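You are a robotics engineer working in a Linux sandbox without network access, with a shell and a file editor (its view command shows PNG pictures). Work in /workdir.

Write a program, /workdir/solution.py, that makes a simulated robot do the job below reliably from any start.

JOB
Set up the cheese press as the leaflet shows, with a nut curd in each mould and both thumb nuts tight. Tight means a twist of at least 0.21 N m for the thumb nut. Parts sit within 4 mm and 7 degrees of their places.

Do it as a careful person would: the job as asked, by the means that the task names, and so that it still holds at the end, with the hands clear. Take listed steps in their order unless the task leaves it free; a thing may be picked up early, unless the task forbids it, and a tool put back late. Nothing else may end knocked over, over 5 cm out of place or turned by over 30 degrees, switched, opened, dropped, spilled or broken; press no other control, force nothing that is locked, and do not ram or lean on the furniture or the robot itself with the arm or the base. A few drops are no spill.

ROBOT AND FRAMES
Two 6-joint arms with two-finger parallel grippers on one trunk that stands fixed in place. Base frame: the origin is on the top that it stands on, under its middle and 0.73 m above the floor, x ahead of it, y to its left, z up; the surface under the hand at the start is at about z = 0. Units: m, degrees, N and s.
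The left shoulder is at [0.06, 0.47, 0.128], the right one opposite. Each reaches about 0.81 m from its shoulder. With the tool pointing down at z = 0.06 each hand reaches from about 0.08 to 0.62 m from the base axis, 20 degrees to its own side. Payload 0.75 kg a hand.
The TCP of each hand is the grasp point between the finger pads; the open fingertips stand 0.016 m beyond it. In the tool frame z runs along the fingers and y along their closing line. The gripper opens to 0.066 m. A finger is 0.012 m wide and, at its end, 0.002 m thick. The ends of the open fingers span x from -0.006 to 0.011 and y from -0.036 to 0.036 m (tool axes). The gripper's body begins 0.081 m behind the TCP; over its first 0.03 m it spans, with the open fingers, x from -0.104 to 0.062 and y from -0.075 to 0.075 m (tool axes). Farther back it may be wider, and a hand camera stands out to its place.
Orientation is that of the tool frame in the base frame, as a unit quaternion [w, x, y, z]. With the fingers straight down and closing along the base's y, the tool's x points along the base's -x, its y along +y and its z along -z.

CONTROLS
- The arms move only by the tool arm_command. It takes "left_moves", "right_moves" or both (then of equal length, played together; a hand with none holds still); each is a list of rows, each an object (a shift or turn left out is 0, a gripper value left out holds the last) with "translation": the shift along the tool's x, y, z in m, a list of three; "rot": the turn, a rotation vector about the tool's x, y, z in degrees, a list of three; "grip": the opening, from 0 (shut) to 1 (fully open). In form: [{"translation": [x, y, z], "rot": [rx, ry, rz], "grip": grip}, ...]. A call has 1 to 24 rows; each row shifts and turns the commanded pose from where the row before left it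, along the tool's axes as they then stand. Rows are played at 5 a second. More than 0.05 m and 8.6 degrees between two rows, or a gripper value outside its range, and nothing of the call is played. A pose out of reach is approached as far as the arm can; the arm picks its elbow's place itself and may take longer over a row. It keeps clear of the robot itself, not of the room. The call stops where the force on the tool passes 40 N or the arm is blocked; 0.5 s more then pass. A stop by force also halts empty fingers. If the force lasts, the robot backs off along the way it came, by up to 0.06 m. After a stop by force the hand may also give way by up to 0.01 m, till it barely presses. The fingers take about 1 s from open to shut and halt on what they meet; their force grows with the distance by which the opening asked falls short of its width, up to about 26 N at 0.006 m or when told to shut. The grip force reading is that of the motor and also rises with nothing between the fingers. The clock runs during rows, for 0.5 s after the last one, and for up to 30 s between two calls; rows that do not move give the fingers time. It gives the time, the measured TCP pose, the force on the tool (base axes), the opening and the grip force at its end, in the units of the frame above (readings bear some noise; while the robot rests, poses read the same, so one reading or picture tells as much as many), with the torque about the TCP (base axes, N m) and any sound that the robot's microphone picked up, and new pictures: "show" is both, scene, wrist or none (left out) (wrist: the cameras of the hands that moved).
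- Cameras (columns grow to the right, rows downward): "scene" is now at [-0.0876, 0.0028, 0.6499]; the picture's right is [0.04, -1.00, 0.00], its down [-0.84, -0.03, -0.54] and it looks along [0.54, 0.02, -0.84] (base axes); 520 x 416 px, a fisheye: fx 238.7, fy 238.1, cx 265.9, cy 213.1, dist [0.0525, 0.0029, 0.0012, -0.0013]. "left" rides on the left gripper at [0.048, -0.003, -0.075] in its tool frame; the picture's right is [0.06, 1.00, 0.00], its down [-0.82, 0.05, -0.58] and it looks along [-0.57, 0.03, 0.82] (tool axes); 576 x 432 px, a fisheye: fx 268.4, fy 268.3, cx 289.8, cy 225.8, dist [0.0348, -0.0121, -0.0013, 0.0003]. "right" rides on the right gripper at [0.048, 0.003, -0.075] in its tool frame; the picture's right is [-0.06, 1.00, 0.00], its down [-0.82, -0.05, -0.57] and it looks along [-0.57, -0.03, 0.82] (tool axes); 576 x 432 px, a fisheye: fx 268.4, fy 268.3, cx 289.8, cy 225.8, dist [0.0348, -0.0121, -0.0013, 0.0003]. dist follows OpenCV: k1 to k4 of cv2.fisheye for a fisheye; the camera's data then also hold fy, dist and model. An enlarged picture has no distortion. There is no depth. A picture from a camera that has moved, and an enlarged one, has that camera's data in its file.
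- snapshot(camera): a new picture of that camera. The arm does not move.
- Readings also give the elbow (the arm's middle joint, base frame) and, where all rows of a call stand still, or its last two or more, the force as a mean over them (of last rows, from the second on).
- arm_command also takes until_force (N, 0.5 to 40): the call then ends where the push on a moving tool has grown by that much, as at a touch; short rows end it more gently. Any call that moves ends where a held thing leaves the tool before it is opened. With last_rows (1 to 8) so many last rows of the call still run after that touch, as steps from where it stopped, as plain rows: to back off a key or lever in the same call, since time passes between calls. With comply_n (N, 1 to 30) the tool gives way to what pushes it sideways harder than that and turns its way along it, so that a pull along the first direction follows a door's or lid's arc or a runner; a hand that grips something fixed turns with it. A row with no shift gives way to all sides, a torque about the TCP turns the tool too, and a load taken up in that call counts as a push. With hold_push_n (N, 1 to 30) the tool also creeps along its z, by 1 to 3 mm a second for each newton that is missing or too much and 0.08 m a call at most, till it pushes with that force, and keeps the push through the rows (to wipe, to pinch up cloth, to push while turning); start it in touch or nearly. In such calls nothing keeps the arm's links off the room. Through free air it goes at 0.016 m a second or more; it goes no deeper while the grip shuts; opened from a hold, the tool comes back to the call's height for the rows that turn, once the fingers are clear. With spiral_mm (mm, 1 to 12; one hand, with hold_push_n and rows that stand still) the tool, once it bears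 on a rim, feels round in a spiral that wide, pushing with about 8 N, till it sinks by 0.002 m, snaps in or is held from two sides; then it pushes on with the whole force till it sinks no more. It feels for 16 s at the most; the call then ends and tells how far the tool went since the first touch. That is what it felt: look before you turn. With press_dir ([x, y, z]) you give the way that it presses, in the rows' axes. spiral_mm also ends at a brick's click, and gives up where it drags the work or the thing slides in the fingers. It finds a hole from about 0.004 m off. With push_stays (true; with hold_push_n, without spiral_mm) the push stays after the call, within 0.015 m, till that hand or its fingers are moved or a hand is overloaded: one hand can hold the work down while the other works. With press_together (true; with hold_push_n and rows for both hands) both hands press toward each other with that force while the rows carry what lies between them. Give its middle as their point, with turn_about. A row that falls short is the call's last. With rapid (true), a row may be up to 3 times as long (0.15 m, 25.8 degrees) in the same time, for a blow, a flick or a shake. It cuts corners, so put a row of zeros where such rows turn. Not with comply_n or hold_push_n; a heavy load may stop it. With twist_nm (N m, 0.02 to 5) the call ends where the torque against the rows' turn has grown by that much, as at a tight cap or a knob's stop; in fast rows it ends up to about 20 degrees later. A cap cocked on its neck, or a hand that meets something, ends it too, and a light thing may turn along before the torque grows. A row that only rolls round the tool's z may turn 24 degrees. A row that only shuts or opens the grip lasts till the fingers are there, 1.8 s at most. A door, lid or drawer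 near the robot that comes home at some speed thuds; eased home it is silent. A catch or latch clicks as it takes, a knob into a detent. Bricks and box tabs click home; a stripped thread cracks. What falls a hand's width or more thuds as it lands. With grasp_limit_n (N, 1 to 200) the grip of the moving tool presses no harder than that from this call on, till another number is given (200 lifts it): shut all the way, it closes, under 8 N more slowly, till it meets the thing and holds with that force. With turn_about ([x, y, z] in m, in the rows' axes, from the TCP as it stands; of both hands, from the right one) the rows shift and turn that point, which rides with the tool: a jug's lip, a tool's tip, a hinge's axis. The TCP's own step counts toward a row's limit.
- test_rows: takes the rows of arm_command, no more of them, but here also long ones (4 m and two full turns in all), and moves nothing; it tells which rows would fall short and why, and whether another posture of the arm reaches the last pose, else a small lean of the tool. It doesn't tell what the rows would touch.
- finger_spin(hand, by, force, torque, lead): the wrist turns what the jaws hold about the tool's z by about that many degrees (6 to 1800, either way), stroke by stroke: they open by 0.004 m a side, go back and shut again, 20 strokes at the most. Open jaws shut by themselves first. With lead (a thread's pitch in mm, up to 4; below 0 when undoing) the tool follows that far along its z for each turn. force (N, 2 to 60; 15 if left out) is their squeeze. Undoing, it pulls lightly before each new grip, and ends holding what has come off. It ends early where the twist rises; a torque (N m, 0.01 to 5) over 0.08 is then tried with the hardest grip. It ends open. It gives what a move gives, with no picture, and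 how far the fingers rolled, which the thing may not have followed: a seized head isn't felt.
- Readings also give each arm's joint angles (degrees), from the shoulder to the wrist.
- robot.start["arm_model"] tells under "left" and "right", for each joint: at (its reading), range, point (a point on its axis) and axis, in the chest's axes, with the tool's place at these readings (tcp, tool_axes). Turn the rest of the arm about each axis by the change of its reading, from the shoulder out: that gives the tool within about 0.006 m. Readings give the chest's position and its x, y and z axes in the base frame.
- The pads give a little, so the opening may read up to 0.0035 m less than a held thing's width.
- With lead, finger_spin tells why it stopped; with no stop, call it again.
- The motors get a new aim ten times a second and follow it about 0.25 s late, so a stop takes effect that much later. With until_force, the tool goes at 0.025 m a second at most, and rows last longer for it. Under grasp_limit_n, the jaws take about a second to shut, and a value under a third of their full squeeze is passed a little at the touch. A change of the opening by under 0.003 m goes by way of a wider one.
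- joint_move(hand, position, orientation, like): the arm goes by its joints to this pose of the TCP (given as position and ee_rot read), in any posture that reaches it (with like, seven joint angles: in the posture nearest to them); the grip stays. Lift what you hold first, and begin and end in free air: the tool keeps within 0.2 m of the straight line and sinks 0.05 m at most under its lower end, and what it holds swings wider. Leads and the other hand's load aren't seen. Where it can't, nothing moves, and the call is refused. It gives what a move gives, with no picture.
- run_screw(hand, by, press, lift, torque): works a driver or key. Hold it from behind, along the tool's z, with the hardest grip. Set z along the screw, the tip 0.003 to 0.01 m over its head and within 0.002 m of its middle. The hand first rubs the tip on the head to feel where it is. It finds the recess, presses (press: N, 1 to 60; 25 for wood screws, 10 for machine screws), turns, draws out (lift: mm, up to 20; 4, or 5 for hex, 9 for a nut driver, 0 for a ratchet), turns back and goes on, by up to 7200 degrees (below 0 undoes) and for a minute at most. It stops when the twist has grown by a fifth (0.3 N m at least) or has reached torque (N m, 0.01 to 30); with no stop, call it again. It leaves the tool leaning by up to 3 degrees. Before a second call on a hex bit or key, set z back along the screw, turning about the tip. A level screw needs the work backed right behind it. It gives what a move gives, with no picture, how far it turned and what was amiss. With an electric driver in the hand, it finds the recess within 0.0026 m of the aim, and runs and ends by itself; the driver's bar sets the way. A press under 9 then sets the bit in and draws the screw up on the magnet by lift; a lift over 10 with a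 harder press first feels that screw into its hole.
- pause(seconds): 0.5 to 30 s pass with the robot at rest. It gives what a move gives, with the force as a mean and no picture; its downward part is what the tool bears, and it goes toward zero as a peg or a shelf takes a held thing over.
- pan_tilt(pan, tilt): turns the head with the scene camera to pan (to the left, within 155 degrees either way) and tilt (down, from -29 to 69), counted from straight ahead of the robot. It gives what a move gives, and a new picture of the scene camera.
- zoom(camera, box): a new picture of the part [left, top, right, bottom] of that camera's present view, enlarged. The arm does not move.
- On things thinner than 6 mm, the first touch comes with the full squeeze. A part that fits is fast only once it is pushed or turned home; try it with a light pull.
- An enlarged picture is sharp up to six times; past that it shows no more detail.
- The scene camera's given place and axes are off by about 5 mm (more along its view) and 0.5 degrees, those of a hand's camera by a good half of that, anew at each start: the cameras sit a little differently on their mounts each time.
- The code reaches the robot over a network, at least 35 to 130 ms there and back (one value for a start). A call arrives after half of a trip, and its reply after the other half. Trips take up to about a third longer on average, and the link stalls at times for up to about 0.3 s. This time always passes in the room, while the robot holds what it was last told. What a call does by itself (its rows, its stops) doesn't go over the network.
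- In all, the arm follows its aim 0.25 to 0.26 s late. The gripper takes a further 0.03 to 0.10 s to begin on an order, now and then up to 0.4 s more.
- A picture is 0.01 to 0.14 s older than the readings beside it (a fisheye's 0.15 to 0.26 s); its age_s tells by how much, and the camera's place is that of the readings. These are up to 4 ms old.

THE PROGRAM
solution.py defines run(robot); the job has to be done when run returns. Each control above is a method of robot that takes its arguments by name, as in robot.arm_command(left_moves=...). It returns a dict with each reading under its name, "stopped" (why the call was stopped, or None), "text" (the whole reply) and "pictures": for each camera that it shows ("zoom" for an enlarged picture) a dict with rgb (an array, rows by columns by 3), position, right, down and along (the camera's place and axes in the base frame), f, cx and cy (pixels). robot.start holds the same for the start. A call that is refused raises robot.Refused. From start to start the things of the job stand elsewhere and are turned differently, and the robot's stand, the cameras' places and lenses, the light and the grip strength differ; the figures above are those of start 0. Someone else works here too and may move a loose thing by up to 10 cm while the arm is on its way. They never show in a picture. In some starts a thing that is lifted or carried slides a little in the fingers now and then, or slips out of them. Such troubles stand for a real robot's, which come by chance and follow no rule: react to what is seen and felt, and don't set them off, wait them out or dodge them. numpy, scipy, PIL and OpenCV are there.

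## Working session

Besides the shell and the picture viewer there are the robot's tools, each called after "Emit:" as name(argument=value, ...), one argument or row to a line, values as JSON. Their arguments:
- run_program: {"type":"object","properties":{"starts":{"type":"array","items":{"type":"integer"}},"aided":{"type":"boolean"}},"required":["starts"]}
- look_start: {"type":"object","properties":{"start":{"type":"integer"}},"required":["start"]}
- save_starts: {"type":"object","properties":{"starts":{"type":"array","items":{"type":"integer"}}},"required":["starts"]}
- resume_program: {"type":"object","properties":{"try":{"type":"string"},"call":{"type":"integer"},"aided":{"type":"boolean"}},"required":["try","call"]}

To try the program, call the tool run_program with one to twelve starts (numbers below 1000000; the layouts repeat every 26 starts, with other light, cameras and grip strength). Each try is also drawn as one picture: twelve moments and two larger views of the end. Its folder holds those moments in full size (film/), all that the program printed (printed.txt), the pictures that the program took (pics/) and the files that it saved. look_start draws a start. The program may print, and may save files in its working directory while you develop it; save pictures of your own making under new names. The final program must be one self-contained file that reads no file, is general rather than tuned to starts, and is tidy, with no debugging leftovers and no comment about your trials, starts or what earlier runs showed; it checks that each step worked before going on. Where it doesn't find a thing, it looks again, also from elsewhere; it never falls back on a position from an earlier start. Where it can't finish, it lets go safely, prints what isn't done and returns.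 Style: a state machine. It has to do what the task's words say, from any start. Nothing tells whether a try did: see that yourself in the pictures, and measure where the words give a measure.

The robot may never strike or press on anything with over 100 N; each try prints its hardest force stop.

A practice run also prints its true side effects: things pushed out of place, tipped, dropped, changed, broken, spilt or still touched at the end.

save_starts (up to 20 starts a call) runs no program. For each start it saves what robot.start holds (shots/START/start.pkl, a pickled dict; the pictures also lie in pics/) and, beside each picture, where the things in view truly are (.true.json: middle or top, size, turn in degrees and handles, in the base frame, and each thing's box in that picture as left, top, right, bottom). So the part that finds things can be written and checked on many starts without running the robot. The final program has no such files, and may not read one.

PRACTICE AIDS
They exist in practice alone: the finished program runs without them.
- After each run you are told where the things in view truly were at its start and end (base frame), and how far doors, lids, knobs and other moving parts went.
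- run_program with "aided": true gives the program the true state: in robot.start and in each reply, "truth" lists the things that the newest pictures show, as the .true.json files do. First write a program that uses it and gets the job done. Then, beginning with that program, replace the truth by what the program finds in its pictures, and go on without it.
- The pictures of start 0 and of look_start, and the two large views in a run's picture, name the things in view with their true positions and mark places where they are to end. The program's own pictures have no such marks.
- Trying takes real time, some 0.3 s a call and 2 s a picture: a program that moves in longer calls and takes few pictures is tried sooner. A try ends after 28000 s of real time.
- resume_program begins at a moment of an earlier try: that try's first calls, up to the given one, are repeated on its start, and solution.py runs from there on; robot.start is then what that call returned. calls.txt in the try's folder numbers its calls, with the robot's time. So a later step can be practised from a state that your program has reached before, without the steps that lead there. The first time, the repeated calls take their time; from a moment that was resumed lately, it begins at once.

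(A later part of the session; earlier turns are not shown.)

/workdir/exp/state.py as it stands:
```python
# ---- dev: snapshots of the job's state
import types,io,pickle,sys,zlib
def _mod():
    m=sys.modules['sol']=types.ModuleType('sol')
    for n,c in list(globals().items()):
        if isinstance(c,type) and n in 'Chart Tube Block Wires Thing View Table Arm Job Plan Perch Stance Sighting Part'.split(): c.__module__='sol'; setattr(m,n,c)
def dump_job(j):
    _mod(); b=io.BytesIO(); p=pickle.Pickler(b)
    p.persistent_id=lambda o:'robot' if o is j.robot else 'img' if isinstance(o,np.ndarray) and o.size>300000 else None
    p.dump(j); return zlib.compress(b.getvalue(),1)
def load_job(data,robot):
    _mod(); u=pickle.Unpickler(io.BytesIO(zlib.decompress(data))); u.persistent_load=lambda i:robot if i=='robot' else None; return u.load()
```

```bash
cd /workdir && cat src/5_arm.py src/6_plan.py
```

```text
# ---------------------------------------------------------------- the arms

UPPER_ARM, FOREARM, HAND, CRANK = 0.3059, 0.3, 0.1997, 11.24
WIDEST, LONGEST_ROW = 66 * MM, 48 * MM
DOWN = np.diag([-1.0, 1.0, -1.0])
JOINT_LIMITS = np.array([(-150, -65, 21, -85, 20, -165), (150, 67, 157, 85, 121, 165)])
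SIDE_LEAN = 7.5  # how far the upper arm may lean out sideways, as the robot may stand beside a wall


class Arm:
    """One arm: its kinematics, the errors of its readings, its moves and its camera.

    `read` is the tool's pose as the motors tell it, `tool` where it truly is on the map, `aim` the
    commanded joint angles, and `held` the part between the fingers, with its pose in the tool frame.
    """

    def __init__(self, robot, side):
        self.robot, self.side = robot, side
        self.shoulder = np.add(robot.start["arm_model"][side]["point"][1], robot.start["chest position"])
        self.errors, self.variance = np.zeros(24), np.eye(24)
        self.held = self.mount = self.green = None
        self.mishaps = []  # the poses aimed at when something went wrong
        self.take_in(robot.start)
        self.aim = self.goal = self.seen_at = self.joints

    def take_in(self, reply):
        w, x, y, z = reply[self.side + "_ee_rot"]
        self.read = frame(Rotation.from_quat([x, y, z, w]).as_matrix(), reply[self.side + "_position"])
        self.joints = self.joints_of(self.read)
        self.opening, self.push = reply[self.side + "_width"], reply[self.side + "_wrist_force"][2]
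        self.reply = reply

    # Kinematics

    def joints_of(self, pose):
        wrist = moved(pose, -HAND * Z) - self.shoulder
        bend = np.arccos(np.clip((wrist @ wrist - UPPER_ARM ** 2 - FOREARM ** 2) / (2 * UPPER_ARM * FOREARM), -1, 1))
        lift = np.arctan2(norm(wrist[:2]), wrist[2])
        lift -= np.arctan2(FOREARM * np.sin(bend), UPPER_ARM + FOREARM * np.cos(bend))
        waist, lift, bend = heading(wrist), np.degrees(lift), np.degrees(bend)
        rest = (turn(Z * waist) @ turn(Y * (lift + bend))).T @ pose[:3, :3]
        return np.array([waist, lift - CRANK, bend + CRANK, heading(rest[:, 2]), angle_between(Z, rest[:, 2]),
                         heading(rest[2] * [-1, 1, 1])])

    def links(self, joints):
        """The tool's pose, and each joint's axis and a point on it."""
        waist = turn(Z * joints[0])
        forearm = waist @ turn(Y * (joints[1] + joints[2]))
        hand = forearm @ turn(Z * joints[3]) @ turn(Y * joints[4])
        elbow = self.shoulder + UPPER_ARM * waist @ turn(Y * (joints[1] + CRANK)) @ Z
        wrist = elbow + FOREARM * forearm @ Z
        return (frame(hand @ turn(Z * joints[5]), wrist + HAND * hand @ Z),
                np.array([Z, waist @ Y, waist @ Y, forearm @ Z, hand @ Y, hand @ Z]),
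                np.array([self.shoulder, self.shoulder, elbow, wrist, wrist, wrist]))

    def pose_of(self, joints):
        return self.links(joints)[0]

    def spare(self, pose):
        """How far the joints stay from their limits at a true pose; below zero it is out of reach."""
        joints = self.joints_of(self.read_for(pose))
        lean = (joints[1] + CRANK) * np.sin(np.radians(joints[0])) * np.sign(self.shoulder[1])
        return min(*(joints - JOINT_LIMITS[0]), *(JOINT_LIMITS[1] - joints), SIDE_LEAN - lean)

    def unease(self, pose):
        """The cost of a stretched elbow, a twisted wrist, a hand close to its shoulder, and mishaps at that pose."""
        read = self.read_for(pose)
        joints = self.joints_of(read)
        room = norm((moved(read, list(itertools.product(*np.transpose(BODY_BOXES[0]) * MM))) - self.shoulder)[:, :2])
        changes = [inverse(pose) @ mishap for mishap in self.mishaps]
        mishaps = sum(norm(change[:3, 3]) < 25 * MM and norm(turn_vector(change)) < 28 for change in changes)
        return ((max(0, 50 - joints[2]) / 5) ** 2 + (joints[5] / 150) ** 2 + 30 * ramp(room.min(), 0.13, 0.1) ** 2
                + 4 * mishaps)

    # The errors of the readings: an offset of each joint, of the tool and of the map, and a rest
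    # that holds near the posture of the last picture. A Kalman filter learns them.

    def nearness(self, joints):
        return np.exp(-(norm((joints - self.seen_at) * [1, 1, 1, 1, 1, 0.4]) / 40) ** 2)

    def effects(self, read):
        joints = self.joints_of(read)
        _, axes, points = self.links(joints)
        by_joints = np.hstack([np.radians(np.cross(axes, read[:3, 3] - points)), axes]).T
        return np.hstack([by_joints * [0.8, 0.6, 0.8, 2.5, 2, 2.5], leeway(0.7, 0.3, read), leeway([6, 6, 2], 0.35),
                          leeway(0.8, 0.25) * self.nearness(joints)])

    def true_of(self, read):
        error = self.effects(read) @ self.errors
        return frame(turn(error[3:]) @ read[:3, :3], read[:3, 3] + error[:3])

    def read_for(self, pose):
        read = pose
        for _ in range(3):
            error = self.effects(read) @ self.errors
            read = frame(turn(-error[3:]) @ pose[:3, :3], pose[:3, 3] - error[:3])
        return read

    @property
    def tool(self):
        return self.true_of(self.read)

    @property
    def load(self):
        """The held part where it is on the map, in a list that is empty if there is none."""
        return [self.held.at(self.tool @ self.held.pose)] if self.held else []

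    # The camera

    def picture(self):
        view = View(self.robot.snapshot(camera=self.side)["pictures"][self.side], self.side, self.green)
        if self.mount is None:
            self.calibrate(view)
        view.pose = self.tool @ self.mount
        mask_fingers(view, self.tool, self.opening)
        return view

    def calibrate(self, view):
        """Finds where the camera sits on the hand: from the fingers' dark silhouette, then from their sharp edges."""
        fingers, silhouette = Thing("fingers", self.read, [finger_edges(self.opening)]), copy.copy(view)
        silhouette.image = np.maximum(view.image, 0.7 * view.image.mean())
        Fit([silhouette], [fingers], leeway(3, 0.1), view.eye, starts=400).move_cameras([view])
        fit = Fit([view], [fingers], leeway(0.5, 0.1), view.eye)
        if fit.support < 0.7:
            raise Setback(f"the {self.side} camera does not show its fingers clearly")
        self.mount, self.green = inverse(fit.motion @ self.read) @ view.pose, Chart(view).views[0].green

    def look(self, things):
        """Learns from the known things in a picture where the hand truly is; if they don't fit, it looks again."""
        fading = np.r_[np.ones(18), np.full(6, 0.9 * self.nearness(self.joints))]
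        self.errors, self.seen_at = self.errors * fading, self.joints
        self.variance = self.variance * np.outer(fading, fading) + np.diag(1 - fading ** 2)
        effects = self.effects(self.read)
        expected, place = effects @ self.variance @ effects.T, self.tool[:3, 3]
        for doubt, starts, enough in ((1.5, 60, 0.35), (4, 500, 0.55)):
            view = self.picture()
            fit = Fit([view], things, doubt * np.linalg.cholesky(expected), place, self.load, starts, spacing=7)
            if fit.support > enough:
                change = np.r_[moved(fit.motion, place) - place, turn_vector(fit.motion)]
                gain = self.variance @ effects.T @ np.linalg.inv(expected + 9 * fit.variance)
                self.errors = self.errors - gain @ change
                self.variance = self.variance - gain @ effects @ self.variance
                view.pose = self.tool @ self.mount
                break
        return view

    # Moves. `goal` holds the joint angles last asked for. Coming down, the arm rests near its aim;
    # on the way up, friction holds the shoulder and the elbow back, so their aim has to lead.

    def lead(self, joints):
        return np.array([0, -0.6 - 3.2 * norm((self.pose_of(joints)[:3, 3] - self.shoulder)[:2]), -0.6, 0, 0, 0])

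    def command(self, rows, **options):
        self.take_in(self.robot.arm_command(**{self.side + "_moves": rows}, **options))
        short = "out of reach" in self.reply["text"] and any("rot" in row for row in rows)
        stop = self.reply["stopped"] or "falls short of its aim" * short
        if stop:
            self.aim = self.goal = self.joints
        if stop and "torque grew" not in stop:
            raise Setback(f"the {self.side} arm {stop}")

    def play(self, aims, paces=LONGEST_ROW):
        rows = []
        for aim, pace in zip(aims, np.broadcast_to(paces, len(aims))):
            change = inverse(self.pose_of(self.aim)) @ self.pose_of(aim)
            count = 1 + int(max(norm(change[:3, 3]) / pace, norm(turn_vector(change)) / 8.4))
            shift, spin = change[:3, 3] / count, turn_vector(change) / count
            rows += [{"translation": (turn(-spin * i) @ shift).tolist(), "rot": spin.tolist()} for i in range(count)]
            self.aim = aim
        rows.append({})
        for first in range(0, len(rows), 24):
            self.command(rows[first:first + 24])

    def line(self, poses, pace):
        path = []
        for end in map(self.read_for, poses):
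            start = self.pose_of(self.goal)
            shift, spin = end[:3, 3] - start[:3, 3], turn_vector(end @ inverse(start))
            count = 1 + int(max(norm(shift), norm(spin) * 3.2 * MM) / pace)
            path += [self.joints_of(frame(turn(spin * share) @ start[:3, :3], start[:3, 3] + shift * share))
                     for share in np.arange(1, count + 1) / count]
            self.goal = path[-1]
        return path

    def go(self, up=(), down=(), pace=25 * MM):
        """Moves in straight lines, first up and across through some true poses, then down through others."""
        rising, sinking = self.line(up, pace), np.reshape(self.line(down, pace / 2), (-1, 6))
        sinking[::-1, 1] = np.minimum.accumulate(sinking[::-1, 1])  # a shoulder that overshoots would not come back
        rising += list(sinking[:1]) if rising else []
        self.play([*(joints + self.lead(joints) for joints in rising), *sinking],
                  [LONGEST_ROW] * len(rising) + [max(0.6 * pace, 10 * MM)] * len(sinking))

    def accept(self, share=1.0):
        """After a descent in free air: lets the next move make up for a share of what this one missed."""
        self.aim = self.goal = self.goal + share * (self.joints - self.goal)

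    def creep(self, pose):
        self.go(down=[pose], pace=8 * MM)
        self.accept(0.55)

    def stir(self, radius):
        """Leads the fingertips once round a small circle by the wrist alone, whose joints hardly stick."""
        pose, wrist = self.pose_of(self.aim), self.links(self.aim)[2][-1]
        tilts = np.degrees(radius / HAND) * (ring(10) + 0.7 * np.outer(np.tile(ring(5)[:, 1], 2), Z))
        self.play([self.joints_of(about(turn(tilt), wrist) @ pose) for tilt in (*tilts, tilts[0], 0 * Z)])

    def poise(self, shift=0.0):
        """Aims so that the hand neither sinks nor rises by itself while its wrist rolls."""
        self.goal = self.joints_of(shifted(self.pose_of(self.goal), shift))
        self.play([self.goal + self.lead(self.goal) / 2])

    def grip(self, opening, **options):
        self.command([{"grip": float(np.clip(opening / WIDEST, 0, 1))}, {}], **options)

    def roll(self, angle, opening=None, **options):
        """Rolls the wrist, after setting the fingers if an opening is given. Returns the twist then felt."""
        count = 1 + int(abs(angle) / 23.9)
        rows = [] if opening is None else [{"grip": opening / WIDEST}]
        self.aim, self.goal = (joints + angle * np.eye(6)[5] for joints in (self.aim, self.goal))
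        self.command(rows + [{"rot": [0, 0, float(angle / count)]}] * count + [{}], **options)
        return self.reply[self.side + "_torque"][2]


# ---------------------------------------------------------------- planning

PAD = np.array([3, 0, 13]) * MM  # where the fingertips bear, in the tool frame
TIP_CORNERS = np.array([(-3, 0, 16), (10, 0, 16)]) * MM
HOVER = 45 * MM
STAGING_COST, LAST_RESORT = 5, 200
Stance = namedtuple("Stance", "cost tool")
Plan = namedtuple("Plan", "cost arm part hold step spot")
Perch = namedtuple("Perch", "stroke arm tool step")
NO_STANCE, NO_PLAN = Stance(np.inf, None), Plan(np.inf, *[None] * 5)


def cheapest(options, default):
    return min([default, *options], key=lambda option: option.cost)


def gape(kind):
    """The opening with which the fingers come to a part or leave it."""
    return min(WIDEST, (PARTS[kind].width + (9 if kind == "bar" else 16)) * MM)


def holds(kind):
    """The ways to hold a part, as their cost and its pose in the tool frame, the best first."""
    pitches = (0, 15, 30) if kind == "bar" else (0, 15, 30, 45, 58, 90) + (135,) * (kind == "nut")
    offsets = (0, 25, 50, 75) if kind == "bar" else (0,)
    ways = []
    for pitch, offset in {(a * p, b * o) for p in pitches for o in offsets for a in (-1, 1) for b in (-1, 1)}:
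        tool = frame(DOWN @ turn(Y * pitch), np.array([offset, 0, PARTS[kind].grip]) * MM) @ frame(place=-PAD)
        tool = shifted(tool, Z * max(0, 2.2 * MM - moved(tool, TIP_CORNERS)[:, 2].min()))
        ways.append((abs(pitch) / 8 + (pitch / 12) ** 2 + (offset / 25) ** 2, inverse(tool)))
    return sorted(ways, key=lambda way: way[0])


def slide_room(held):
    """How far a held part can slide down before it leaves the fingers."""
    return max(TIP_CORNERS[0, 2] - (held.foot + held.axis * held.height)[2], 5 * MM)


def clearance(tool, boxes, points):
    points = moved(inverse(tool), points[norm(points - moved(tool, -0.08 * Z)) < 0.24])[:, None]
    return norm(np.maximum(0, np.maximum(boxes[:, 0] - points, points - boxes[:, 1]))).min(initial=1)


def upward(tool):
    """The direction nearest to straight up in which the fingers slide along a part."""
    return unit(Z - tool[2, 1] * tool[:3, 1])


def within_reach(arm, tool):
    """The pose, leaned outward or inward about its place as far as it takes to reach it."""
    across = np.cross(unit((tool[:3, 3] - arm.shoulder) * [1, 1, 0]), Z)
    for lean in sorted(range(-39, 60, 3), key=abs):
        leaned = about(turn(across * lean), tool[:3, 3]) @ tool
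        if arm.spare(leaned) >= 0:
            return leaned
    raise Setback(f"the way is out of the {arm.side} arm's reach")


def stance(table, arm, part, hold, rise, without=()):
    """The best pose of the tool on a part, from which it can go up by `rise` without turning."""
    obstacles, boxes = table.obstacles(without), gripper_boxes(gape(part.kind))
    corners = np.array([(x, y, high[2]) for low, high in boxes
                        for x in np.linspace(low[0], high[0], 6) for y in (low[1], high[1])])
    best = NO_STANCE
    for way_up, yaw in itertools.product(part.ways_up(), range(0, 360, 180 if part.kind == "bar" else 10)):
        tool = way_up.pose @ frame(turn(Z * yaw)) @ inverse(hold)
        if tool[2, 2] > -0.45 or abs(tool[2, 1]) > 0.5:
            continue
        way = [shifted(tool, upward(tool) * height) for height in np.linspace(0, rise, 4)]
        spare = min(arm.spare(way[0]), arm.spare(way[-1]))
        low = moved(tool, corners)
        floor = (low[:, 2] - table.ground(low, 2 * MM)).min() / MM
        if spare < -3 or floor < -1.5:
            continue
        near = obstacles[obstacles[:, 2] > low[:, 2].min() + MM]
        gap = min(clearance(pose, boxes, near) for pose in way) / MM
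        if gap > 0.3:
            outlook = tool[:3, 0] @ (table.board.foot - tool[:3, 3])
            cost = ((max(0, 12 - gap) / 2.2) ** 2 + (max(0, 8 - spare) / 5) ** 2 + 4 * abs(tool[2, 1]) + 2 * outlook
                    + arm.unease(tool) + LAST_RESORT * (spare < 0 or floor < 0.8 or gap < 2))
            best = cheapest([Stance(cost, tool)], best)
    return best


def seating(table, arm, step, hold):
    """The stance in which a held part is let go on the press."""
    kind, end = step
    level = PARTS[kind].seat
    if kind == "curd":
        level = PARTS[kind].entry + 6 - moved(inverse(hold), TIP_CORNERS)[:, 2].min() / MM
    part = Thing(kind, table.seat(step) @ frame(place=(level - PARTS[kind].seat) * MM * Z))
    below = [thing for (_, other), thing in table.seated.items() if end * other >= 0]
    return stance(table, arm, part, hold, (PARTS[kind].entry + 14 - level) * MM, below)


def picking(table, arm, part, hold, gone=None):
    return stance(table, arm, part, hold, HOVER, [part, gone])


def direct_plan(table, arms, parts, steps, gone=None, limit=np.inf):
    """A plan to take one of the parts straight to its seat."""
    best = NO_PLAN
    for (cost, hold), arm in itertools.product(holds(parts[0].kind), arms):
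        if cost - 1 > min(best.cost, limit):
            break
        pick, part = min(((picking(table, arm, p, hold, gone).cost, p) for p in parts), key=lambda pair: pair[0])
        if cost + pick - 0.5 < best.cost:
            place, step = min((seating(table, arm, s, hold).cost, s) for s in steps)
            best = cheapest([Plan(cost + pick + place, arm, part, hold, step, None)], best)
    return best


def free_spots(table, samples, arms, gone=None):
    """Flat, free places for a part, turned like one of the samples, that the arms can get to; the handiest first."""
    others = cKDTree(table.obstacles([gone])[:, :2])
    grid = np.mgrid[0.12:0.48:0.015, -0.33:0.331:0.015, 0:1].reshape(3, -1).T + table.board.foot * Y
    reach = np.max([norm((grid - arm.shoulder)[:, :2]) for arm in arms], axis=0)
    spots = []
    for sample in samples:
        points = grid[:, None] + np.unique((sample.skin() * [1, 1, 0]).round(4), axis=0)
        edge = table.beyond(table.board, points)
        on_board, on_table = edge.max(1) < -2 * MM, edge.min(1) > 12 * MM
        gap = others.query(points[..., :2], distance_upper_bound=0.1)[0].min(1)
        cost = 40 * np.maximum(np.abs(reach - 0.4) - 0.08, 0) + np.interp(gap, [0, 0.045, 0.1], [4, 0.4, 0]) + on_table
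        cost -= np.abs(unit((grid - arms[0].shoulder) * [1, 1, 0]) @ sample.axis)
        spots += [(cost[i], sample.at(shifted(sample.pose, grid[i] + Z * BOARD_TOP * on_board[i])))
                  for i in np.flatnonzero((on_board | on_table) & (gap > 12 * MM) & (edge.max(1) < 0.1))]
    chosen = []
    for _, spot in sorted(spots, key=lambda option: option[0]):
        if len(chosen) < 6 and all(norm(spot.middle - other.middle) > 0.025 for other in chosen):
            chosen.append(spot)
    return chosen


def staged_plan(table, arms, parts, posture):
    """A plan to set one of the parts down on a free spot, from where an arm can take it to the press."""
    best, later = NO_PLAN, table.foreseen(parts[0].kind)
    steps, _ = later.next_up()
    takers = [arm for arm in arms if any(seating(later, arm, step, holds(step[0])[0][1]).cost < 6 for step in steps)]
    for part, arm in itertools.product(parts, arms):
        picks = ((cost + picking(table, arm, part, hold).cost, hold) for cost, hold in holds(part.kind))
        picks = list(itertools.islice((pick for pick in picks if pick[0] < best.cost), 2))
        for spot in free_spots(table, posture(part.kind, 15), [arm] if arm in takers else arms, part) if picks else []:
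            for cost, hold in picks:
                cost += picking(table, arm, spot, hold, part).cost
                if cost + 1 < best.cost:
                    cost += direct_plan(later, arms, [spot], steps, part, best.cost - cost).cost
                    best = cheapest([Plan(cost, arm, part, hold, None, spot)], best)
    return best._replace(cost=best.cost + STAGING_COST)


def clearing_plan(table, arms):
    """A plan to move a part away from the press early, if the stack would later hem it in."""
    for part in [part for part in table.loose if table.beyond(table.base, part.skin()).min() < 50 * MM]:
        ways = list(itertools.product(arms, holds(part.kind)[:5]))
        now, later = (min(cost + picking(room, arm, part, hold).cost for arm, (cost, hold) in ways)
                      for room in (table, table.foreseen(part.kind)))
        if later > now + 12:
            plan = staged_plan(table, arms, [part], upright)
            if plan.cost < min(later + STAGING_COST, LAST_RESORT):
                return plan
    return NO_PLAN


def fitting_plan(table, arms):
    """The best plan for the part that comes next: straight to its seat, or by way of a free spot."""
    steps, parts = table.next_up()
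    plan = direct_plan(table, arms, parts, steps)
    for posture, limit in ((upright, STAGING_COST + 1), (toppled, LAST_RESORT - 1)):
        if plan.cost > limit:
            plan = cheapest([staged_plan(table, arms, parts, posture)], plan)
    return plan


def perch_plan(table, arms, step):
    """The arm that can turn a nut in the longest strokes, and its pose at the start of a stroke."""
    nut, boxes = table.seated[step], gripper_boxes(gape("nut"))
    obstacles = table.obstacles([thing for (_, end), thing in table.seated.items() if end * step[1] >= 0])
    best = Perch(0, None, None, step)
    for arm in arms:
        place = nut.foot + 5 * MM * nut.axis
        square = frame(swing(Z, nut.axis) @ turn(Z * heading(place - arm.shoulder)) @ DOWN, place)
        with contextlib.suppress(Setback):
            middle = within_reach(arm, square)
            lean = angle_between(middle[:3, 2], square[:3, 2])
            rolls = np.arange(-140, 141, 10)
            tools = [middle @ frame(turn(Z * roll)) for roll in rolls]
            free = [clearance(tool, boxes[-4:], obstacles) > 10 * MM and clearance(tool, boxes, obstacles) > 3 * MM
                    and lean * abs(np.sin(np.radians(roll))) < 4.5 for roll, tool in zip(rolls, tools)]
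            for span, in ndimage.find_objects(ndimage.label(free)[0]):
                stroke = np.ptp(rolls[span]) - norm(place - arm.shoulder)
                best = max(best, Perch(stroke, arm, tools[span.start], step), key=lambda perch: perch.stroke)
    if not best.arm:
        raise Setback("neither hand has the reach and the room to turn the nut")
    return best


def route(table, arm, end):
    """Poses from the tool's present one to `end`: up, across just clear of everything, and down."""
    first, last = arm.joints, arm.joints_of(arm.read_for(end))
    count = 2 + int(np.abs((last - first) / [3.5, 3.5, 5, 6, 6, 7.5]).max())
    poses = [arm.true_of(arm.pose_of(joints)) for joints in np.linspace(first, last, count)]
    boxes, obstacles = gripper_boxes(arm.opening), table.obstacles()
    if arm.held:
        boxes = np.vstack([boxes, [(arm.held.skin().min(0), arm.held.skin().max(0) + slide_room(arm.held) * Z)]])
    heights = np.array([pose[2, 3] for pose in poses])
    for index, pose in list(enumerate(poses))[1:-1]:
        while clearance(pose, boxes, obstacles) < 18 * MM and pose[2, 3] < 0.3:
            pose = shifted(pose, 10 * MM * Z)
        heights[index] = pose[2, 3]
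    heights = ndimage.maximum_filter1d(heights, 3)
    heights = np.minimum(np.maximum.accumulate(heights), np.maximum.accumulate(heights[::-1])[::-1])
    poses = [poses[0], *(shifted(pose, (height - pose[2, 3]) * Z) for pose, height in zip(poses, heights)), end]
    way = []
    for start, stop in zip(poses, poses[1:]):
        count = 1 + int(abs(stop[2, 3] - start[2, 3]) / 0.024)
        way += [within_reach(arm, shifted(stop, (start - stop)[:3, 3] * left / count)) for left in range(count)[::-1]]
    return way[:-count], way[-count:]
```

```bash
cd /workdir && sed -n 1,260p src/7_job.py
```

```text
# ---------------------------------------------------------------- the job

PITCH = 1.25 * MM
FREE_TURN = 1950  # how far a nut turns from the start of its thread while it stays clear of its spring
TIGHT = 0.21  # N m
TOUCH = 11  # N; a downward push that the joints' friction does not explain
LOOKOUTS = np.array([(0.42, 0.36, 0.2), (0.42, 0.17, 0.2), (0.28, 0.22, 0.2), (0.2, 0.25, 0.2)])  # for the left hand
PATIENCE = 5  # setbacks at one step before the job is given up


class Job:
    """The state machine. Each state is a method that returns the next one; a Setback leads to `recover`.

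    Each part: survey > choose > (search) > prepare > reach > grasp > lift > carry > align > lower > release > leave
    Each nut:  survey > choose > perch > run_down > tighten > leave
    """

    def __init__(self, robot):
        self.robot, self.arms = robot, [Arm(robot, side) for side in ("left", "right")]
        self.table = Table(robot, self.arms)
        self.plan, self.setbacks, self.attempts = NO_PLAN, Counter(), 0
        self.goal = self.seat = None
        self.best_support = 0.0
        self.slack = {step: FREE_TURN for step in STEPS if step[0] == "nut"}  # of the nuts that are not yet tight

    @property
    def arm(self):
        return self.plan.arm

    @property
    def kind(self):
        return self.plan.part.kind

    @property
    def patience(self):
        return PATIENCE - max(self.setbacks.values(), default=0)

    def run(self):
        state = self.begin
        while state:
            try:
                state = state()
            except Exception as setback:  # whatever it is, the hands have to be brought to a safe end
                print(f"Setback in {state.__name__}: {setback}")
                state = self.after_setback(state)

    def after_setback(self, state):
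        self.setbacks[len(self.table.open_steps) + len(self.slack)] += 1
        if state in (self.let_go, self.finish):
            return self.finish if state == self.let_go else None
        if self.patience < -2:
            return self.let_go
        return self.recover if self.table.leaflet else self.begin

    # States that look and decide

    def begin(self):
        for arm in self.arms:
            arm.go([within_reach(arm, frame(DOWN, arm.tool[:3, 3] * [1, 1, 0] + 0.27 * Z)), self.rest_pose(arm)])
        self.table.survey()
        for arm in self.arms:
            arm.look(self.table.things)
        return self.choose

    def survey(self):
        self.park()
        self.table.side_views = [arm.look(self.table.things) for arm in self.arms if self.table.astray and not arm.held]
        self.table.survey()
        return self.choose

    def choose(self):
        if self.arm and self.arm.held:
            return self.put_aside
        steps, parts = self.table.next_up()
        if self.patience <= 0 or not (steps or self.slack):
            return self.finish
        if not steps:
            return self.perch
        return self.search if len(parts) < len(steps) else self.prepare

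    def search(self):
        """Looks for a missing part all over the table, from several places."""
        steps, parts = self.table.next_up()
        for chart in self.outlooks():
            self.table.look_for(steps[0][0], chart)
            steps, parts = self.table.next_up()
            if len(parts) >= len(steps):
                break
        self.park()
        if steps and not parts:
            raise Setback(f"no {steps[0][0]} is to be seen")
        return self.prepare if steps else self.choose

    def prepare(self):
        for mould, step in self.table.askew().items():
            self.plan = direct_plan(self.table, self.arms, [mould], [step])
            if self.plan.arm:
                return self.reach
        for kind, _ in self.table.skipped():
            raise Setback(f"a {kind} is missing under other parts")
        for planner in (clearing_plan, fitting_plan):
            self.plan = planner(self.table, self.arms)
            if self.plan.arm:
                return self.reach
        for part in self.table.next_up()[1]:
            self.table.refute(part)
        raise Setback(f"there is no way to take a {self.table.open_steps[0][0]} to the press")

    # States that move a part

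    def reach(self):
        part = self.plan.part
        self.goal = picking(self.table, self.arm, part, self.plan.hold).tool
        self.come_down_on(part)
        return self.grasp

    def grasp(self):
        arm, part = self.arm, self.plan.part
        arm.grip(0, grasp_limit_n=12 if self.kind == "curd" else 200)
        if not -5 < arm.opening / MM - PARTS[self.kind].width < 2:
            raise Setback(f"the fingers stand {arm.opening / MM:.0f} mm apart, which is not the {self.kind}'s width")
        held = part.at(inverse(self.goal) @ part.pose)
        arm.held = max(held.ways_up(), key=lambda way: way.axis @ self.plan.hold[:3, 2])
        arm.held.pose[:3, 3] += (inverse(arm.tool) @ self.goal)[:3, 3] * [1, 0, 1]
        askew = part in self.table.askew()
        self.table.take(part, self.plan.step)
        self.best_support, self.attempts = 0.0, 0
        return self.square_up if askew and self.plan.step else self.lift

    def square_up(self):
        """Lifts a mould that stands askew just clear of its disc, so that it stays round a curd that is in it."""
        self.seat = self.table.seat(self.plan.step)
        self.find_load(self.arm.look(self.table.things), 2)
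        self.back_off(6 * MM)
        return self.align

    def lift(self):
        arm = self.arm
        arm.go([shifted(self.goal, upward(self.goal) * 30 * MM)], pace=12 * MM)
        self.check_grip()
        self.find_load(arm.look(self.table.things), 2)
        return self.carry

    def carry(self):
        arm, step, hold = self.arm, self.plan.step, self.arm.held.pose
        cost, tool = seating(self.table, arm, step, hold) if step else picking(self.table, arm, self.plan.spot, hold)
        if cost == np.inf:
            raise Setback(f"the {self.kind} sits badly in the fingers")
        self.goal = tool
        self.seat = self.table.seat(step) if step else frame(place=moved(self.goal, arm.held.foot))
        self.attempts = 0
        self.travel(self.at_height(self.entry + 15 * MM + slide_room(arm.held)))
        return self.align

    def align(self):
        """Creeps down to just over the entry, steering by the pictures; starts anew if it ends up off."""
        arm = self.arm
        play = PARTS[self.kind].play * MM if self.plan.step else 4 * MM
        for round_ in range(5):
            self.measure()
            for _ in range(16):
                left = self.height - self.entry
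                if left < 3 * MM or arm.push > TOUCH:
                    break
                arm.creep(self.at_height(self.entry + np.clip(left - 3.5 * MM, 1.5 * MM, 0.8 * left)))
                self.check_grip()
            self.measure()
            if self.miss < (3 * MM if self.height < self.entry - 4 * MM else play * (1 + round_ / 3)):
                return self.lower
            self.back_off()
        raise Setback(f"the {self.kind} cannot be steered over its place")

    def lower(self):
        """Goes straight down into the seat. Where the part catches, the hand eases off and its wrist feels round."""
        arm, aim = self.arm, self.arm.true_of(self.arm.pose_of(self.arm.goal))
        end = self.height_at(self.goal) if self.kind == "curd" and self.plan.step else 0.0
        lag, catches = 0.0, []
        while self.height > end + 0.5 * MM:
            height, strain = self.height, max(lag / (5.5 * MM), arm.push / TOUCH)
            tries = sum(abs(catch - height) < 4 * MM for catch in catches)
            if (strain > 0.6 and height < end + 2.5 * MM) or (strain > 1.4 and tries > 3):
                break
            caught = strain > 1 and tries <= 3
            step = np.clip(min(height - end, self.entry - height) / 2, 2 * MM, 3 * MM if tries else 5 * MM)
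            step = (0.8 - strain) * 4 * MM if caught else step
            aim = shifted(aim, -step * self.seat[:3, 2])
            arm.go(down=[aim], pace=8 * MM)
            if caught:
                catches.append(height)
                arm.stir((1.7 + 0.7 * tries) * MM)
            self.check_grip()
            lag = max(lag + step - 1.3 * (height - self.height), 0)
        self.find_load(arm.look(self.table.things), may_slide=bool(catches))
        if self.slant < 8 and self.height < np.clip(self.entry - 5 * MM, end + 3 * MM, end + 8 * MM):
            return self.release
        self.back_off()
        self.attempts += 1
        if self.attempts > 3:
            raise Setback(f"the {self.kind} does not go down into its place")
        return self.align

    def release(self):
        arm, table, step = self.arm, self.table, self.plan.step
        if step:
            table.seated[step] = arm.held.at(self.seat)
        else:
            table.loose.append(self.plan.spot)
        arm.held = None
        self.open_up(gape(self.kind))
        return self.leave

    # States that turn a nut. A nut that is tightened alone tips the bar, so both are run down first.

    def perch(self):
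        self.plan = perch_plan(self.table, self.arms, max(self.slack, key=self.slack.get))
        self.goal, nut = self.plan.tool, self.table.seated[self.plan.step]
        self.come_down_on(nut)
        self.arm.accept()
        self.arm.poise()
        return self.run_down

    def run_down(self):
        arm, step = self.arm, self.plan.step
        while self.slack[step]:
            start, angle = arm.aim[5], min(self.plan.stroke, self.slack[step])
            self.slack[step] -= angle
            arm.roll(angle, opening=0, grasp_limit_n=200, twist_nm=0.2)
            if arm.reply["stopped"]:
                self.slack[step] = 0
            self.end_stroke(start)
        return self.leave if any(self.slack.values()) else self.tighten

    def tighten(self):
        """Turns in ever smaller steps and reads the twist at rest. As readings are noisy, it aims well over TIGHT."""
        arm = self.arm
        free = np.mean([arm.roll(3) for _ in range(6)])
        arm.roll(-18)
        for _ in range(1 + int(FREE_TURN / self.plan.stroke)):
            start, twists, peak = arm.aim[5], [0.0] * 3, 0.0
            arm.grip(0, grasp_limit_n=200)
            while arm.aim[5] - start < self.plan.stroke - 5 and peak < 1.5 * TIGHT:
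                twists.append(arm.roll(np.interp(max(twists[-2:]) / TIGHT, [0.6, 1.2, 1.8], [18, 7, 2])) - free)
                peak = max(peak, np.mean(twists[-3:]))
            self.end_stroke(start)
            if peak >= 1.3 * TIGHT:
                del self.slack[self.plan.step]
                return self.leave
        raise Setback("the nut does not get tight")

    def leave(self):
        self.withdraw(self.arm)
        return self.survey

    # States for when things go wrong, and the end

    def recover(self):
        """Backs away from a step that failed. A part that is still in the fingers stays there."""
        arm = self.arm
        if arm and not self.rests(arm):
            arm.mishaps.append(self.goal)
```

```bash
cd /workdir && sed -n 261,520p src/7_job.py; cat build.py; cat exp/trace.py
```

```text
            self.take_stock(arm)
            if not arm.held:
                self.open_up(min(arm.opening + 12 * MM, WIDEST))
            self.withdraw(arm, 70 * MM if arm.held else 45 * MM)
            arm.go(down=[shifted(arm.true_of(arm.pose_of(arm.goal)), -3 * MM * Z)])
            arm.accept()
        return self.survey

    def put_aside(self):
        """Sets down a part that could not be fitted, so that it can be taken anew."""
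        arm = self.arm
        for posture in (upright, toppled):
            for spot in free_spots(self.table, posture(self.kind, 15), [arm]):
                if picking(self.table, arm, spot, arm.held.pose).cost < np.inf:
                    self.plan = self.plan._replace(step=None, spot=spot)
                    return self.carry
        raise Setback(f"there is no place to set the {self.kind} down")

    def let_go(self):
        """The last resort: lowers a held part where it is till it touches something, and leaves it there."""
        for arm in [arm for arm in self.arms if arm.held]:
            with contextlib.suppress(Setback, self.robot.Refused):
                start = arm.tool
                for depth in np.arange(0, start[2, 3], 5 * MM):
                    arm.go(down=[shifted(start, -depth * Z)])
                    if depth > 20 * MM and arm.tool[2, 3] > start[2, 3] - depth + 8 * MM:
                        break
            with contextlib.suppress(Setback, self.robot.Refused):
                arm.grip(arm.opening + 12 * MM)
                self.withdraw(arm)
        return self.finish

    def finish(self):
        missing = Counter(kind for kind, _ in self.table.open_steps)
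        undone = [f"{count} x {kind} to be put on the press" for kind, count in missing.items()]
        undone += [f"{len(self.slack)} x nut to be tightened"] if self.slack else []
        undone += ["a nut is tight before it is down" for step, nut in self.table.seated.items() if step[0] == "nut"
                   and step not in self.slack and moved(inverse(self.table.seat(step)), nut.foot)[2] > -4 * MM]
        print("Not done: " + "; ".join(undone) if undone else "The press is set up and both thumb nuts are tight.")

    # Their helpers

    @staticmethod
    def rest_pose(arm):
        """Beside the board, out of the scene camera's way, with the hand's camera on the press."""
        side = np.sign(arm.shoulder[1])
        return frame(turn(Z * -90 * side) @ DOWN @ turn(Y * -22), (0.31, 0.38 * side, 0.25))

    def rests(self, arm):
        return norm((arm.tool - self.rest_pose(arm))[:3, 3]) < 0.03

    def park(self):
        for arm in self.arms:
            if not self.rests(arm):
                arm.go(*route(self.table, arm, self.rest_pose(arm)))
            if not arm.held and arm.opening < WIDEST - 3 * MM:
                arm.grip(WIDEST)

    def outlooks(self):
        """Charts from the head, from each hand as it goes over the table, and of what the resting arm hid."""
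        table = self.table
        yield table.whole_chart()
        for arm in self.arms:
            for place in LOOKOUTS * [1, np.sign(arm.shoulder[1]), 1]:
                lookout = frame(turn(Z * heading(place - arm.shoulder)) @ DOWN, place)
                arm.go(*route(table, arm, within_reach(arm, lookout)))
                yield Chart(arm.look(table.things))
            yield table.whole_chart()
            self.park()

    def come_down_on(self, part):
        """Takes the open fingers to their goal round a part, looking at it before each step down."""
        arm, up = self.arm, upward(self.goal)
        arm.grip(gape(part.kind))
        clear = ((part.skin() - moved(self.goal, PAD)) @ up).max() + 9 * MM
        self.travel(shifted(self.goal, up * max(HOVER, clear + 20 * MM)))
        wanted, lag = np.inf, 0.0
        for _ in range(14):
            self.find_part(part)
            off = (arm.tool - self.goal)[:3, 3]
            height, aside = off @ up, norm(off - up * (off @ up))
            lag = max(lag + 0.55 * (height - wanted), 0)
            strain = max(lag / (3 * MM), arm.push / 10)
            if aside < 3 * MM and height < (1.2 * MM if strain < 1 else min(0.35 * part.height, 6 * MM)):
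                return
            if strain > 2.2:
                break
            if height > clear + 6 * MM:
                wanted = clear + 3 * MM
            elif aside > 2.5 * MM:
                wanted = max(height - MM, 0)
            else:
                wanted = max(0.3 * height - 1.5 * MM, 0)
            arm.creep(within_reach(arm, shifted(self.goal, up * wanted)))
        raise Setback(f"the fingers do not come down round the {part.kind}")

    def open_up(self, opening):
        """Opens the fingers. If they are caught, as within a mould's rim, they ease off and try again higher up."""
        arm = self.arm
        for _ in range(4):
            arm.grip(opening)
            if arm.opening > opening - 4 * MM:
                return
            arm.grip(arm.opening - 3 * MM)
            self.withdraw(arm, 4 * MM)

    @staticmethod
    def withdraw(arm, rise=40 * MM):
        tool = arm.tool
        arm.go([within_reach(arm, shifted(tool, upward(tool) * height)) for height in (rise / 2, rise)], pace=10 * MM)

    def end_stroke(self, start):
        """Opens the fingers and rolls back to where the stroke began, as much lower as the nut has come down."""
        arm, nut = self.arm, self.table.seated[self.plan.step]
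        if arm.opening < 20 * MM:
            raise Setback("the fingers have lost the nut")
        angle = arm.aim[5] - start
        travel = -nut.axis * PITCH * angle / 360
        nut.pose = shifted(nut.pose, travel)
        arm.roll(-angle, opening=gape("nut") - 4 * MM)
        arm.poise(travel)

    def travel(self, pose):
        up, down = route(self.table, self.arm, within_reach(self.arm, shifted(pose, 12 * MM * Z)))
        self.arm.go(up, [*down, within_reach(self.arm, pose)])
        self.arm.accept(0.7)

    def back_off(self, rise=14 * MM):
        """Draws the held part straight out, and only then sets it square over its entry."""
        arm = self.arm
        out = shifted(arm.tool, self.seat[:3, 2] * max(self.entry + 3 * MM - self.height, 0))
        way = [out, self.at_height(self.entry + rise + 8 * MM), self.at_height(self.entry + rise)]
        *up, down = (within_reach(arm, pose) for pose in way)
        arm.go(up, [down], pace=8 * MM)
        arm.accept(0.5)

    @property
    def entry(self):
        return (PARTS[self.kind].entry - PARTS[self.kind].seat) * MM if self.plan.step else 0.0

    def height_at(self, tool):
        return moved(inverse(self.seat) @ tool, self.arm.held.foot)[2]

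    @property
    def height(self):
        """How far the held part is above its seat."""
        return self.height_at(self.arm.tool)

    @property
    def slant(self):
        return angle_between(self.arm.load[0].axis, self.seat[:3, 2]) if self.plan.step else 0.0

    def at_height(self, height):
        """The pose of the tool that has the held part square over its seat."""
        if not self.plan.step:
            return shifted(self.goal, Z * (height - self.height_at(self.goal)))
        yaw = heading((inverse(self.seat) @ self.goal @ self.arm.held.pose)[:3, 0])
        yaw = 180 * round(yaw / 180) if self.kind == "bar" else yaw
        return self.seat @ frame(turn(Z * yaw), Z * height) @ inverse(self.arm.held.pose)

    @property
    def miss(self):
        """How far the held part's hole or middle is from where it has to come down."""
        points = np.outer((-1, 1), X) * (ROD_X * MM if self.kind == "bar" else 0)
        wanted = self.at_height(self.height) @ self.arm.held.pose
        return norm((moved(self.arm.load[0].pose, points) - moved(wanted, points))[:, :2]).max()

    def take_stock(self, arm):
        arm.command([{}] * 4)
        if arm.held and arm.opening < 5 * MM:
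            self.table.astray.add(arm.held.kind)
            arm.held = None

    def check_grip(self):
        if self.arm.opening < 5 * MM:
            raise Setback(f"the {self.kind} has left the fingers")

    def find_part(self, part):
        """Corrects the place of the part that the hand is coming to, and the hand's goal with it."""
        table, view = self.table, self.arm.look(self.table.things)
        loose, middle = part in table.loose, part.middle
        group = [part] if loose else table.press
        spread = resting_leeway(part, 1.5, table.chart.eye) if loose else sliding(0.7, 0.3)
        fit = Fit([view], group, spread, middle, table.things, starts=10)
        if loose and part.kind in table.astray:
            wide = Fit([view], group, resting_leeway(part, 8, table.chart.eye), middle, table.things, starts=200)
            fit = wide if wide.support > fit.support + 0.1 else fit
        for thing in group:
            thing.pose = fit.motion @ thing.pose
        self.goal = fit.motion @ self.goal
        if fit.count > 20 and fit.support < max(0.8 - colour_match([view], part, table.things), 0.3):
            if loose:
                table.refute(part)
            raise Setback(f"the {part.kind} is no longer where it was")
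        if norm(part.middle - middle) > 8 * MM or angle_between(Z, fit.motion[:3, 2]) > 8:
            raise Setback(f"the {part.kind} does not rest as it seemed to")

    def find_load(self, view, doubt=1, may_slide=True):
        """Measures how the part sits in the fingers; looks more widely if it seems to have slid."""
        arm, pad, press = self.arm, moved(self.arm.tool, PAD), self.table.press
        spread = doubt * leeway([0.7, 0.4, 0.4], [0.4, 1.2, 0.5], arm.tool)
        fit, load = fitted([view], *arm.load, spread, pad, press, 16)
        if fit.support < (max(0.85 * self.best_support, 0.5) if may_slide else 0.4):
            slope = np.c_[np.cross(arm.tool[:3, 1], upward(arm.tool)), arm.tool[:3, 1], upward(arm.tool)]
            wide = fitted([view], *arm.load, leeway([1.5, 0.5, 6], [1, 8, 1], slope), pad, press, 200)
            if wide[0].support > max(fit.support + 0.08, fit.support * fit.count / wide[0].count):
                fit, load = wide
        if fit.support < 0.25:
            raise Setback(f"the {self.kind} is not seen in the fingers")
        self.best_support = max(self.best_support, fit.support)
        arm.held.pose = inverse(arm.tool) @ load.pose

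    def measure(self):
        arm, table = self.arm, self.table
        view = arm.look(table.things)
        self.find_load(view)
        if self.plan.step and self.kind == "bar":
            self.measure_from_aside()
        elif self.plan.step:
            fit = Fit([view], table.press, leeway(0.6, 0.15), arm.load[0].foot, arm.load, starts=6)
            if fit.support < 0.45:
                raise Setback("the press is no longer where it was")
            fit.move_cameras([view])
            for guide in table.guides(self.plan.step):
                play = Fit([view], [guide], sliding(0.5, 0.01), guide.foot, table.press + arm.load, starts=6)
                guide.pose = play.motion @ guide.pose
            self.seat = fit.motion @ table.seat(self.plan.step)

    def measure_from_aside(self):
        """The bar hides the press from its own hand, so the head and the other hand watch its ends."""
        arm, table = self.arm, self.table
        tips = moved(table.base.pose, np.array([(-ROD_X, 0, ROD_TOP - 25), (ROD_X, 0, ROD_TOP - 25)]) * MM)
        other, = (a for a in self.arms if a is not arm)
        closeups = []
        for wide in (table.overview, other.look(table.things)):
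            views = [wide.zoom(self.robot, pixel) for pixel in wide.project(tips)]
            Fit(views, table.press, leeway(0.7, 0.1), tips.mean(0), arm.load, starts=10).move_cameras(views)
            closeups += views
        bar = arm.held.at(table.seat(self.plan.step) @ inverse(self.seat) @ arm.load[0].pose)
        fit = Fit(closeups, [bar], leeway(2, 0.8), bar.middle, [table.base], starts=30)
        self.seat = arm.load[0].pose @ inverse(fit.motion @ bar.pose) @ table.seat(self.plan.step)


def run(robot):
    Job(robot).run()
import sys,glob,pickle
src=''.join(open(f).read() for f in sorted(glob.glob('/workdir/src/[1-9]_*.py')))
src=src.rstrip('\n')+'\n'
for f in sys.argv[1:]:
    if ':' in f:
        d,n,name=f.split(':'); F=open(d+'/states.pkl','rb')
        while True:
            a,b,data=pickle.load(F)
            if a==int(n) and b==name: break
        src+='\nSTATES=globals().get("STATES",[])+[(%r,%r,%s)]\n'%(data,name,n); continue
    if f=='exp/trace.py': src+='\n\n'+open('exp/state.py').read()
    src+='\n\n'+open(f).read()
open('/workdir/solution.py','w').write(src)
compile(src,'solution.py','exec')
print(len(src.splitlines()),'lines')
# ---- dev tracing
import pickle,time,sys,traceback,os
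np.set_printoptions(precision=1,suppress=True,linewidth=200)
_F=None
def P(*a):
    global _F
    if _F is None: _F=open(globals().get('LOGNAME','log.txt'),'w')
    __builtins__['print'](*a,file=_F,flush=True) if isinstance(__builtins__,dict) else __builtins__.print(*a,file=_F,flush=True)
_print=print
def print(*a):
    P('!!',*a,'|',fits()); _print(*a)
    if sys.exc_info()[0] not in (None,Setback): P('!! EXC',traceback.format_exc())
class Rec:
    def __init__(s,robot):
        s.r=robot; s.Refused=robot.Refused; s.start=robot.start; s.n=globals().get('N0',0); s.clock=0; s.f=open('rec.pkl','wb'); s.put('start',{},robot.start); Rec.me=s
    def put(s,name,k,r):
        if isinstance(r,dict):
            s.clock=r.get('clock',s.clock)
            r=dict(r); r['pictures']={c:{**p,'rgb':cv2.imencode('.png',p['rgb'],[cv2.IMWRITE_PNG_COMPRESSION,1])[1]} for c,p in (r.get('pictures') or {}).items()}
        pickle.dump((name,k,r),s.f); s.f.flush()
    def __getattr__(s,name):
        def call(**k):
            s.n+=1
            try: r=getattr(s.r,name)(**k)
            except s.Refused as e: s.put(name,k,str(e)); raise
            s.put(name,k,r)
            extra=[l for l in r['text'].split('\n') if not l.startswith(('left_','right_','chest','head','clock','stops so','left joints','right joints'))]
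            if name not in('snapshot','zoom','pan_tilt') and extra: P('      TEXT',s.n,name,extra)
            return r
        return call
def _wrap(cls,name,after=None,before=None):
    if not hasattr(cls,name): return
    f=getattr(cls,name)
    def g(s,*a,**k):
        if before: before(s,*a,**k)
        r=f(s,*a,**k)
        if after: after(s,r,*a,**k)
        return r
    g.__name__=name; setattr(cls,name,g)
FITS=[]
def _fit(s,r,views,things,spread,pivot,others=(),*a,**k):
    s.tag='%s:%.2f/%d%s'%(things[0].kind if len(things)==1 else 'all' if things[0].kind=='board' else 'press',s.support,s.count,str((moved(s.motion,pivot)-pivot)*1000).replace(' ',',').replace(',,',',').replace('[,','['))
    FITS.append(s.tag)
    if 'ONFIT' in globals(): ONFIT(s,views,things,others)
_wrap(Fit,'__init__',_fit)
def fits():
    t=' '.join(FITS[-7:]); FITS.clear(); return t
_S=open('states.pkl','wb')
def _enter(j,name):
    FITS.clear(); P('[%d %.0fs] %s'%(Rec.me.n,Rec.me.clock,name)); pickle.dump((Rec.me.n,name,dump_job(j)),_S); _S.flush()
def rel(j):
    r=inverse(j.seat)@j.arm.load[0].pose
    return 'rel %s tilt %s%s'%(r[:3,3]*1000,np.degrees(r[:2,2]),' yaw %.2f'%(wrap(2*heading(r[:3,0]))/2) if j.kind=='bar' else '')
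for _n in 'begin survey search reach grasp lift square_up carry align lower perch run_down tighten leave release recover put_aside finish'.split():
    _wrap(Job,_n,before=lambda s,_n=_n:_enter(s,_n))
_wrap(Job,'prepare',lambda s,r:r==s.reach and P('== %s %s %s cost %.1f at %s tilt %.0f pitch %.0f x %.0f spot %s'%(s.kind,s.plan.step,s.arm.side,s.plan.cost,s.plan.part.foot*1000,angle_between(Z,s.plan.part.axis),angle_between(-Z,s.plan.hold[:3,2]),s.plan.hold[0,3]*1000,s.plan.spot and s.plan.spot.foot*1000)))
_wrap(Job,'find_part',lambda s,r,p:P('   part',Rec.me.n,'off',(inverse(s.goal)@s.arm.tool)[:3,3]*1000,fits()))
_wrap(Job,'lift',lambda s,r:P('   held',Rec.me.n,'w %.1f'%(s.arm.opening*1000),s.arm.held.foot*1000,np.degrees(s.arm.held.axis[:2]),fits()))
_wrap(Job,'measure',lambda s,r:P('   meas',Rec.me.n,rel(s),'miss %.1f'%(s.miss*1000),'held',s.arm.held.foot*1000,fits()))
def _cg(s,r):
    c=sys._getframe(2).f_code.co_name
    if c in('lower','align'): P('     ',c,rel(s),'F',s.arm.reply[s.arm.side+'_wrist_force'])
_wrap(Job,'check_grip',_cg)
_wrap(Arm,'stir',before=lambda s,r:P('      lower STIR rel [%.1f] tilt'%(r*1000)))
_wrap(Job,'lower',lambda s,r:P('   end',Rec.me.n,rel(s),'held',s.arm.held.foot*1000,fits()))
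_cm=colour_match
def colour_match(*a):
    r=_cm(*a); FITS.append('col%.2f'%r); return r
_wrap(Table,'check_seats',before=lambda s,c:(setattr(s,'_b',''.join(FITS[-1:])),FITS.clear(),setattr(s,'_d',set(s.doubtful))),after=lambda s,r,c:P('   seat',s._d,'OK' if not s.doubtful else 'NOT SEEN %s'%s.doubtful,s._b,' '.join(f.split('[')[0].replace(':0.',':').replace('col0.','c') for f in FITS),[(k[0][0]+str(k[1]),*np.round(moved(inverse(s.base.pose),p.foot)*1000,1).tolist()) for k,p in s.seated.items()][-3:]))
def _sv(s,r):
    now={}
    for p in [s.base]+s.loose: now[(p.kind,*np.round(p.middle*1000).astype(int).tolist(),int(angle_between(Z,p.axis)))]=p
    old=getattr(s,'_old',{}); s._old=now
    P('   map',len(s.loose),'of',len(s.open_steps),[k for k in now if not any(k[0]==o[0] and np.abs(np.subtract(k[1:],o[1:])).max()<4 for o in old)])
_wrap(Table,'survey',_sv); _wrap(Table,'look_for',lambda s,r,*a:_sv(s,r))
TW=[]
_wrap(Arm,'roll',lambda s,r,a,**k:TW.append('%.0f:%.2f/%.0f'%(a,r,s.opening*1000)))
def _es(s,r,*a):
    P('   stroke',Rec.me.n,' '.join(TW),'tool',moved(inverse(s.table.seated[s.plan.step].pose),s.arm.tool[:3,3])*1000); TW.clear()
_wrap(Job,'end_stroke',_es)
_wrap(Job,'perch',lambda s,r:P('== perch',s.plan.step,s.arm.side,'stroke %.0f'%s.plan.stroke,'lean %.0f'%angle_between(-Z,s.plan.tool[:3,2]),s.arm.joints))
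def _resume(robot):
    j=load_job(STATE,robot); j.begin=getattr(j,STATE_NAME)
    for k,v in vars(Job(robot)).items(): vars(j).setdefault(k,v)
    j0=Job(robot)
    for o,n in zip([j.table,*j.arms],[j0.table,*j0.arms]):
        for k,v in vars(n).items(): vars(o).setdefault(k,v)
    for t in [*j.table.things,j.table.leaflet,*[a.held for a in j.arms if a.held]]: t.shapes=SHAPES[t.kind]
    if 'PATCH' in globals(): PATCH(j)
    j.run()
_run=run
def run(robot):
    global STATE,STATE_NAME,N0
    if 'STATES' in globals(): STATE,STATE_NAME,N0=min(STATES,key=lambda s:sum(norm(a.read[:3,3]-robot.start[a.side+'_position']) for a in load_job(s[0],robot).arms))
    try: _resume(Rec(robot)) if 'STATE' in globals() else _run(Rec(robot))
    except Exception as e: P(traceback.format_exc()); _print('CRASH',repr(e)); raise SystemExit(1)
```

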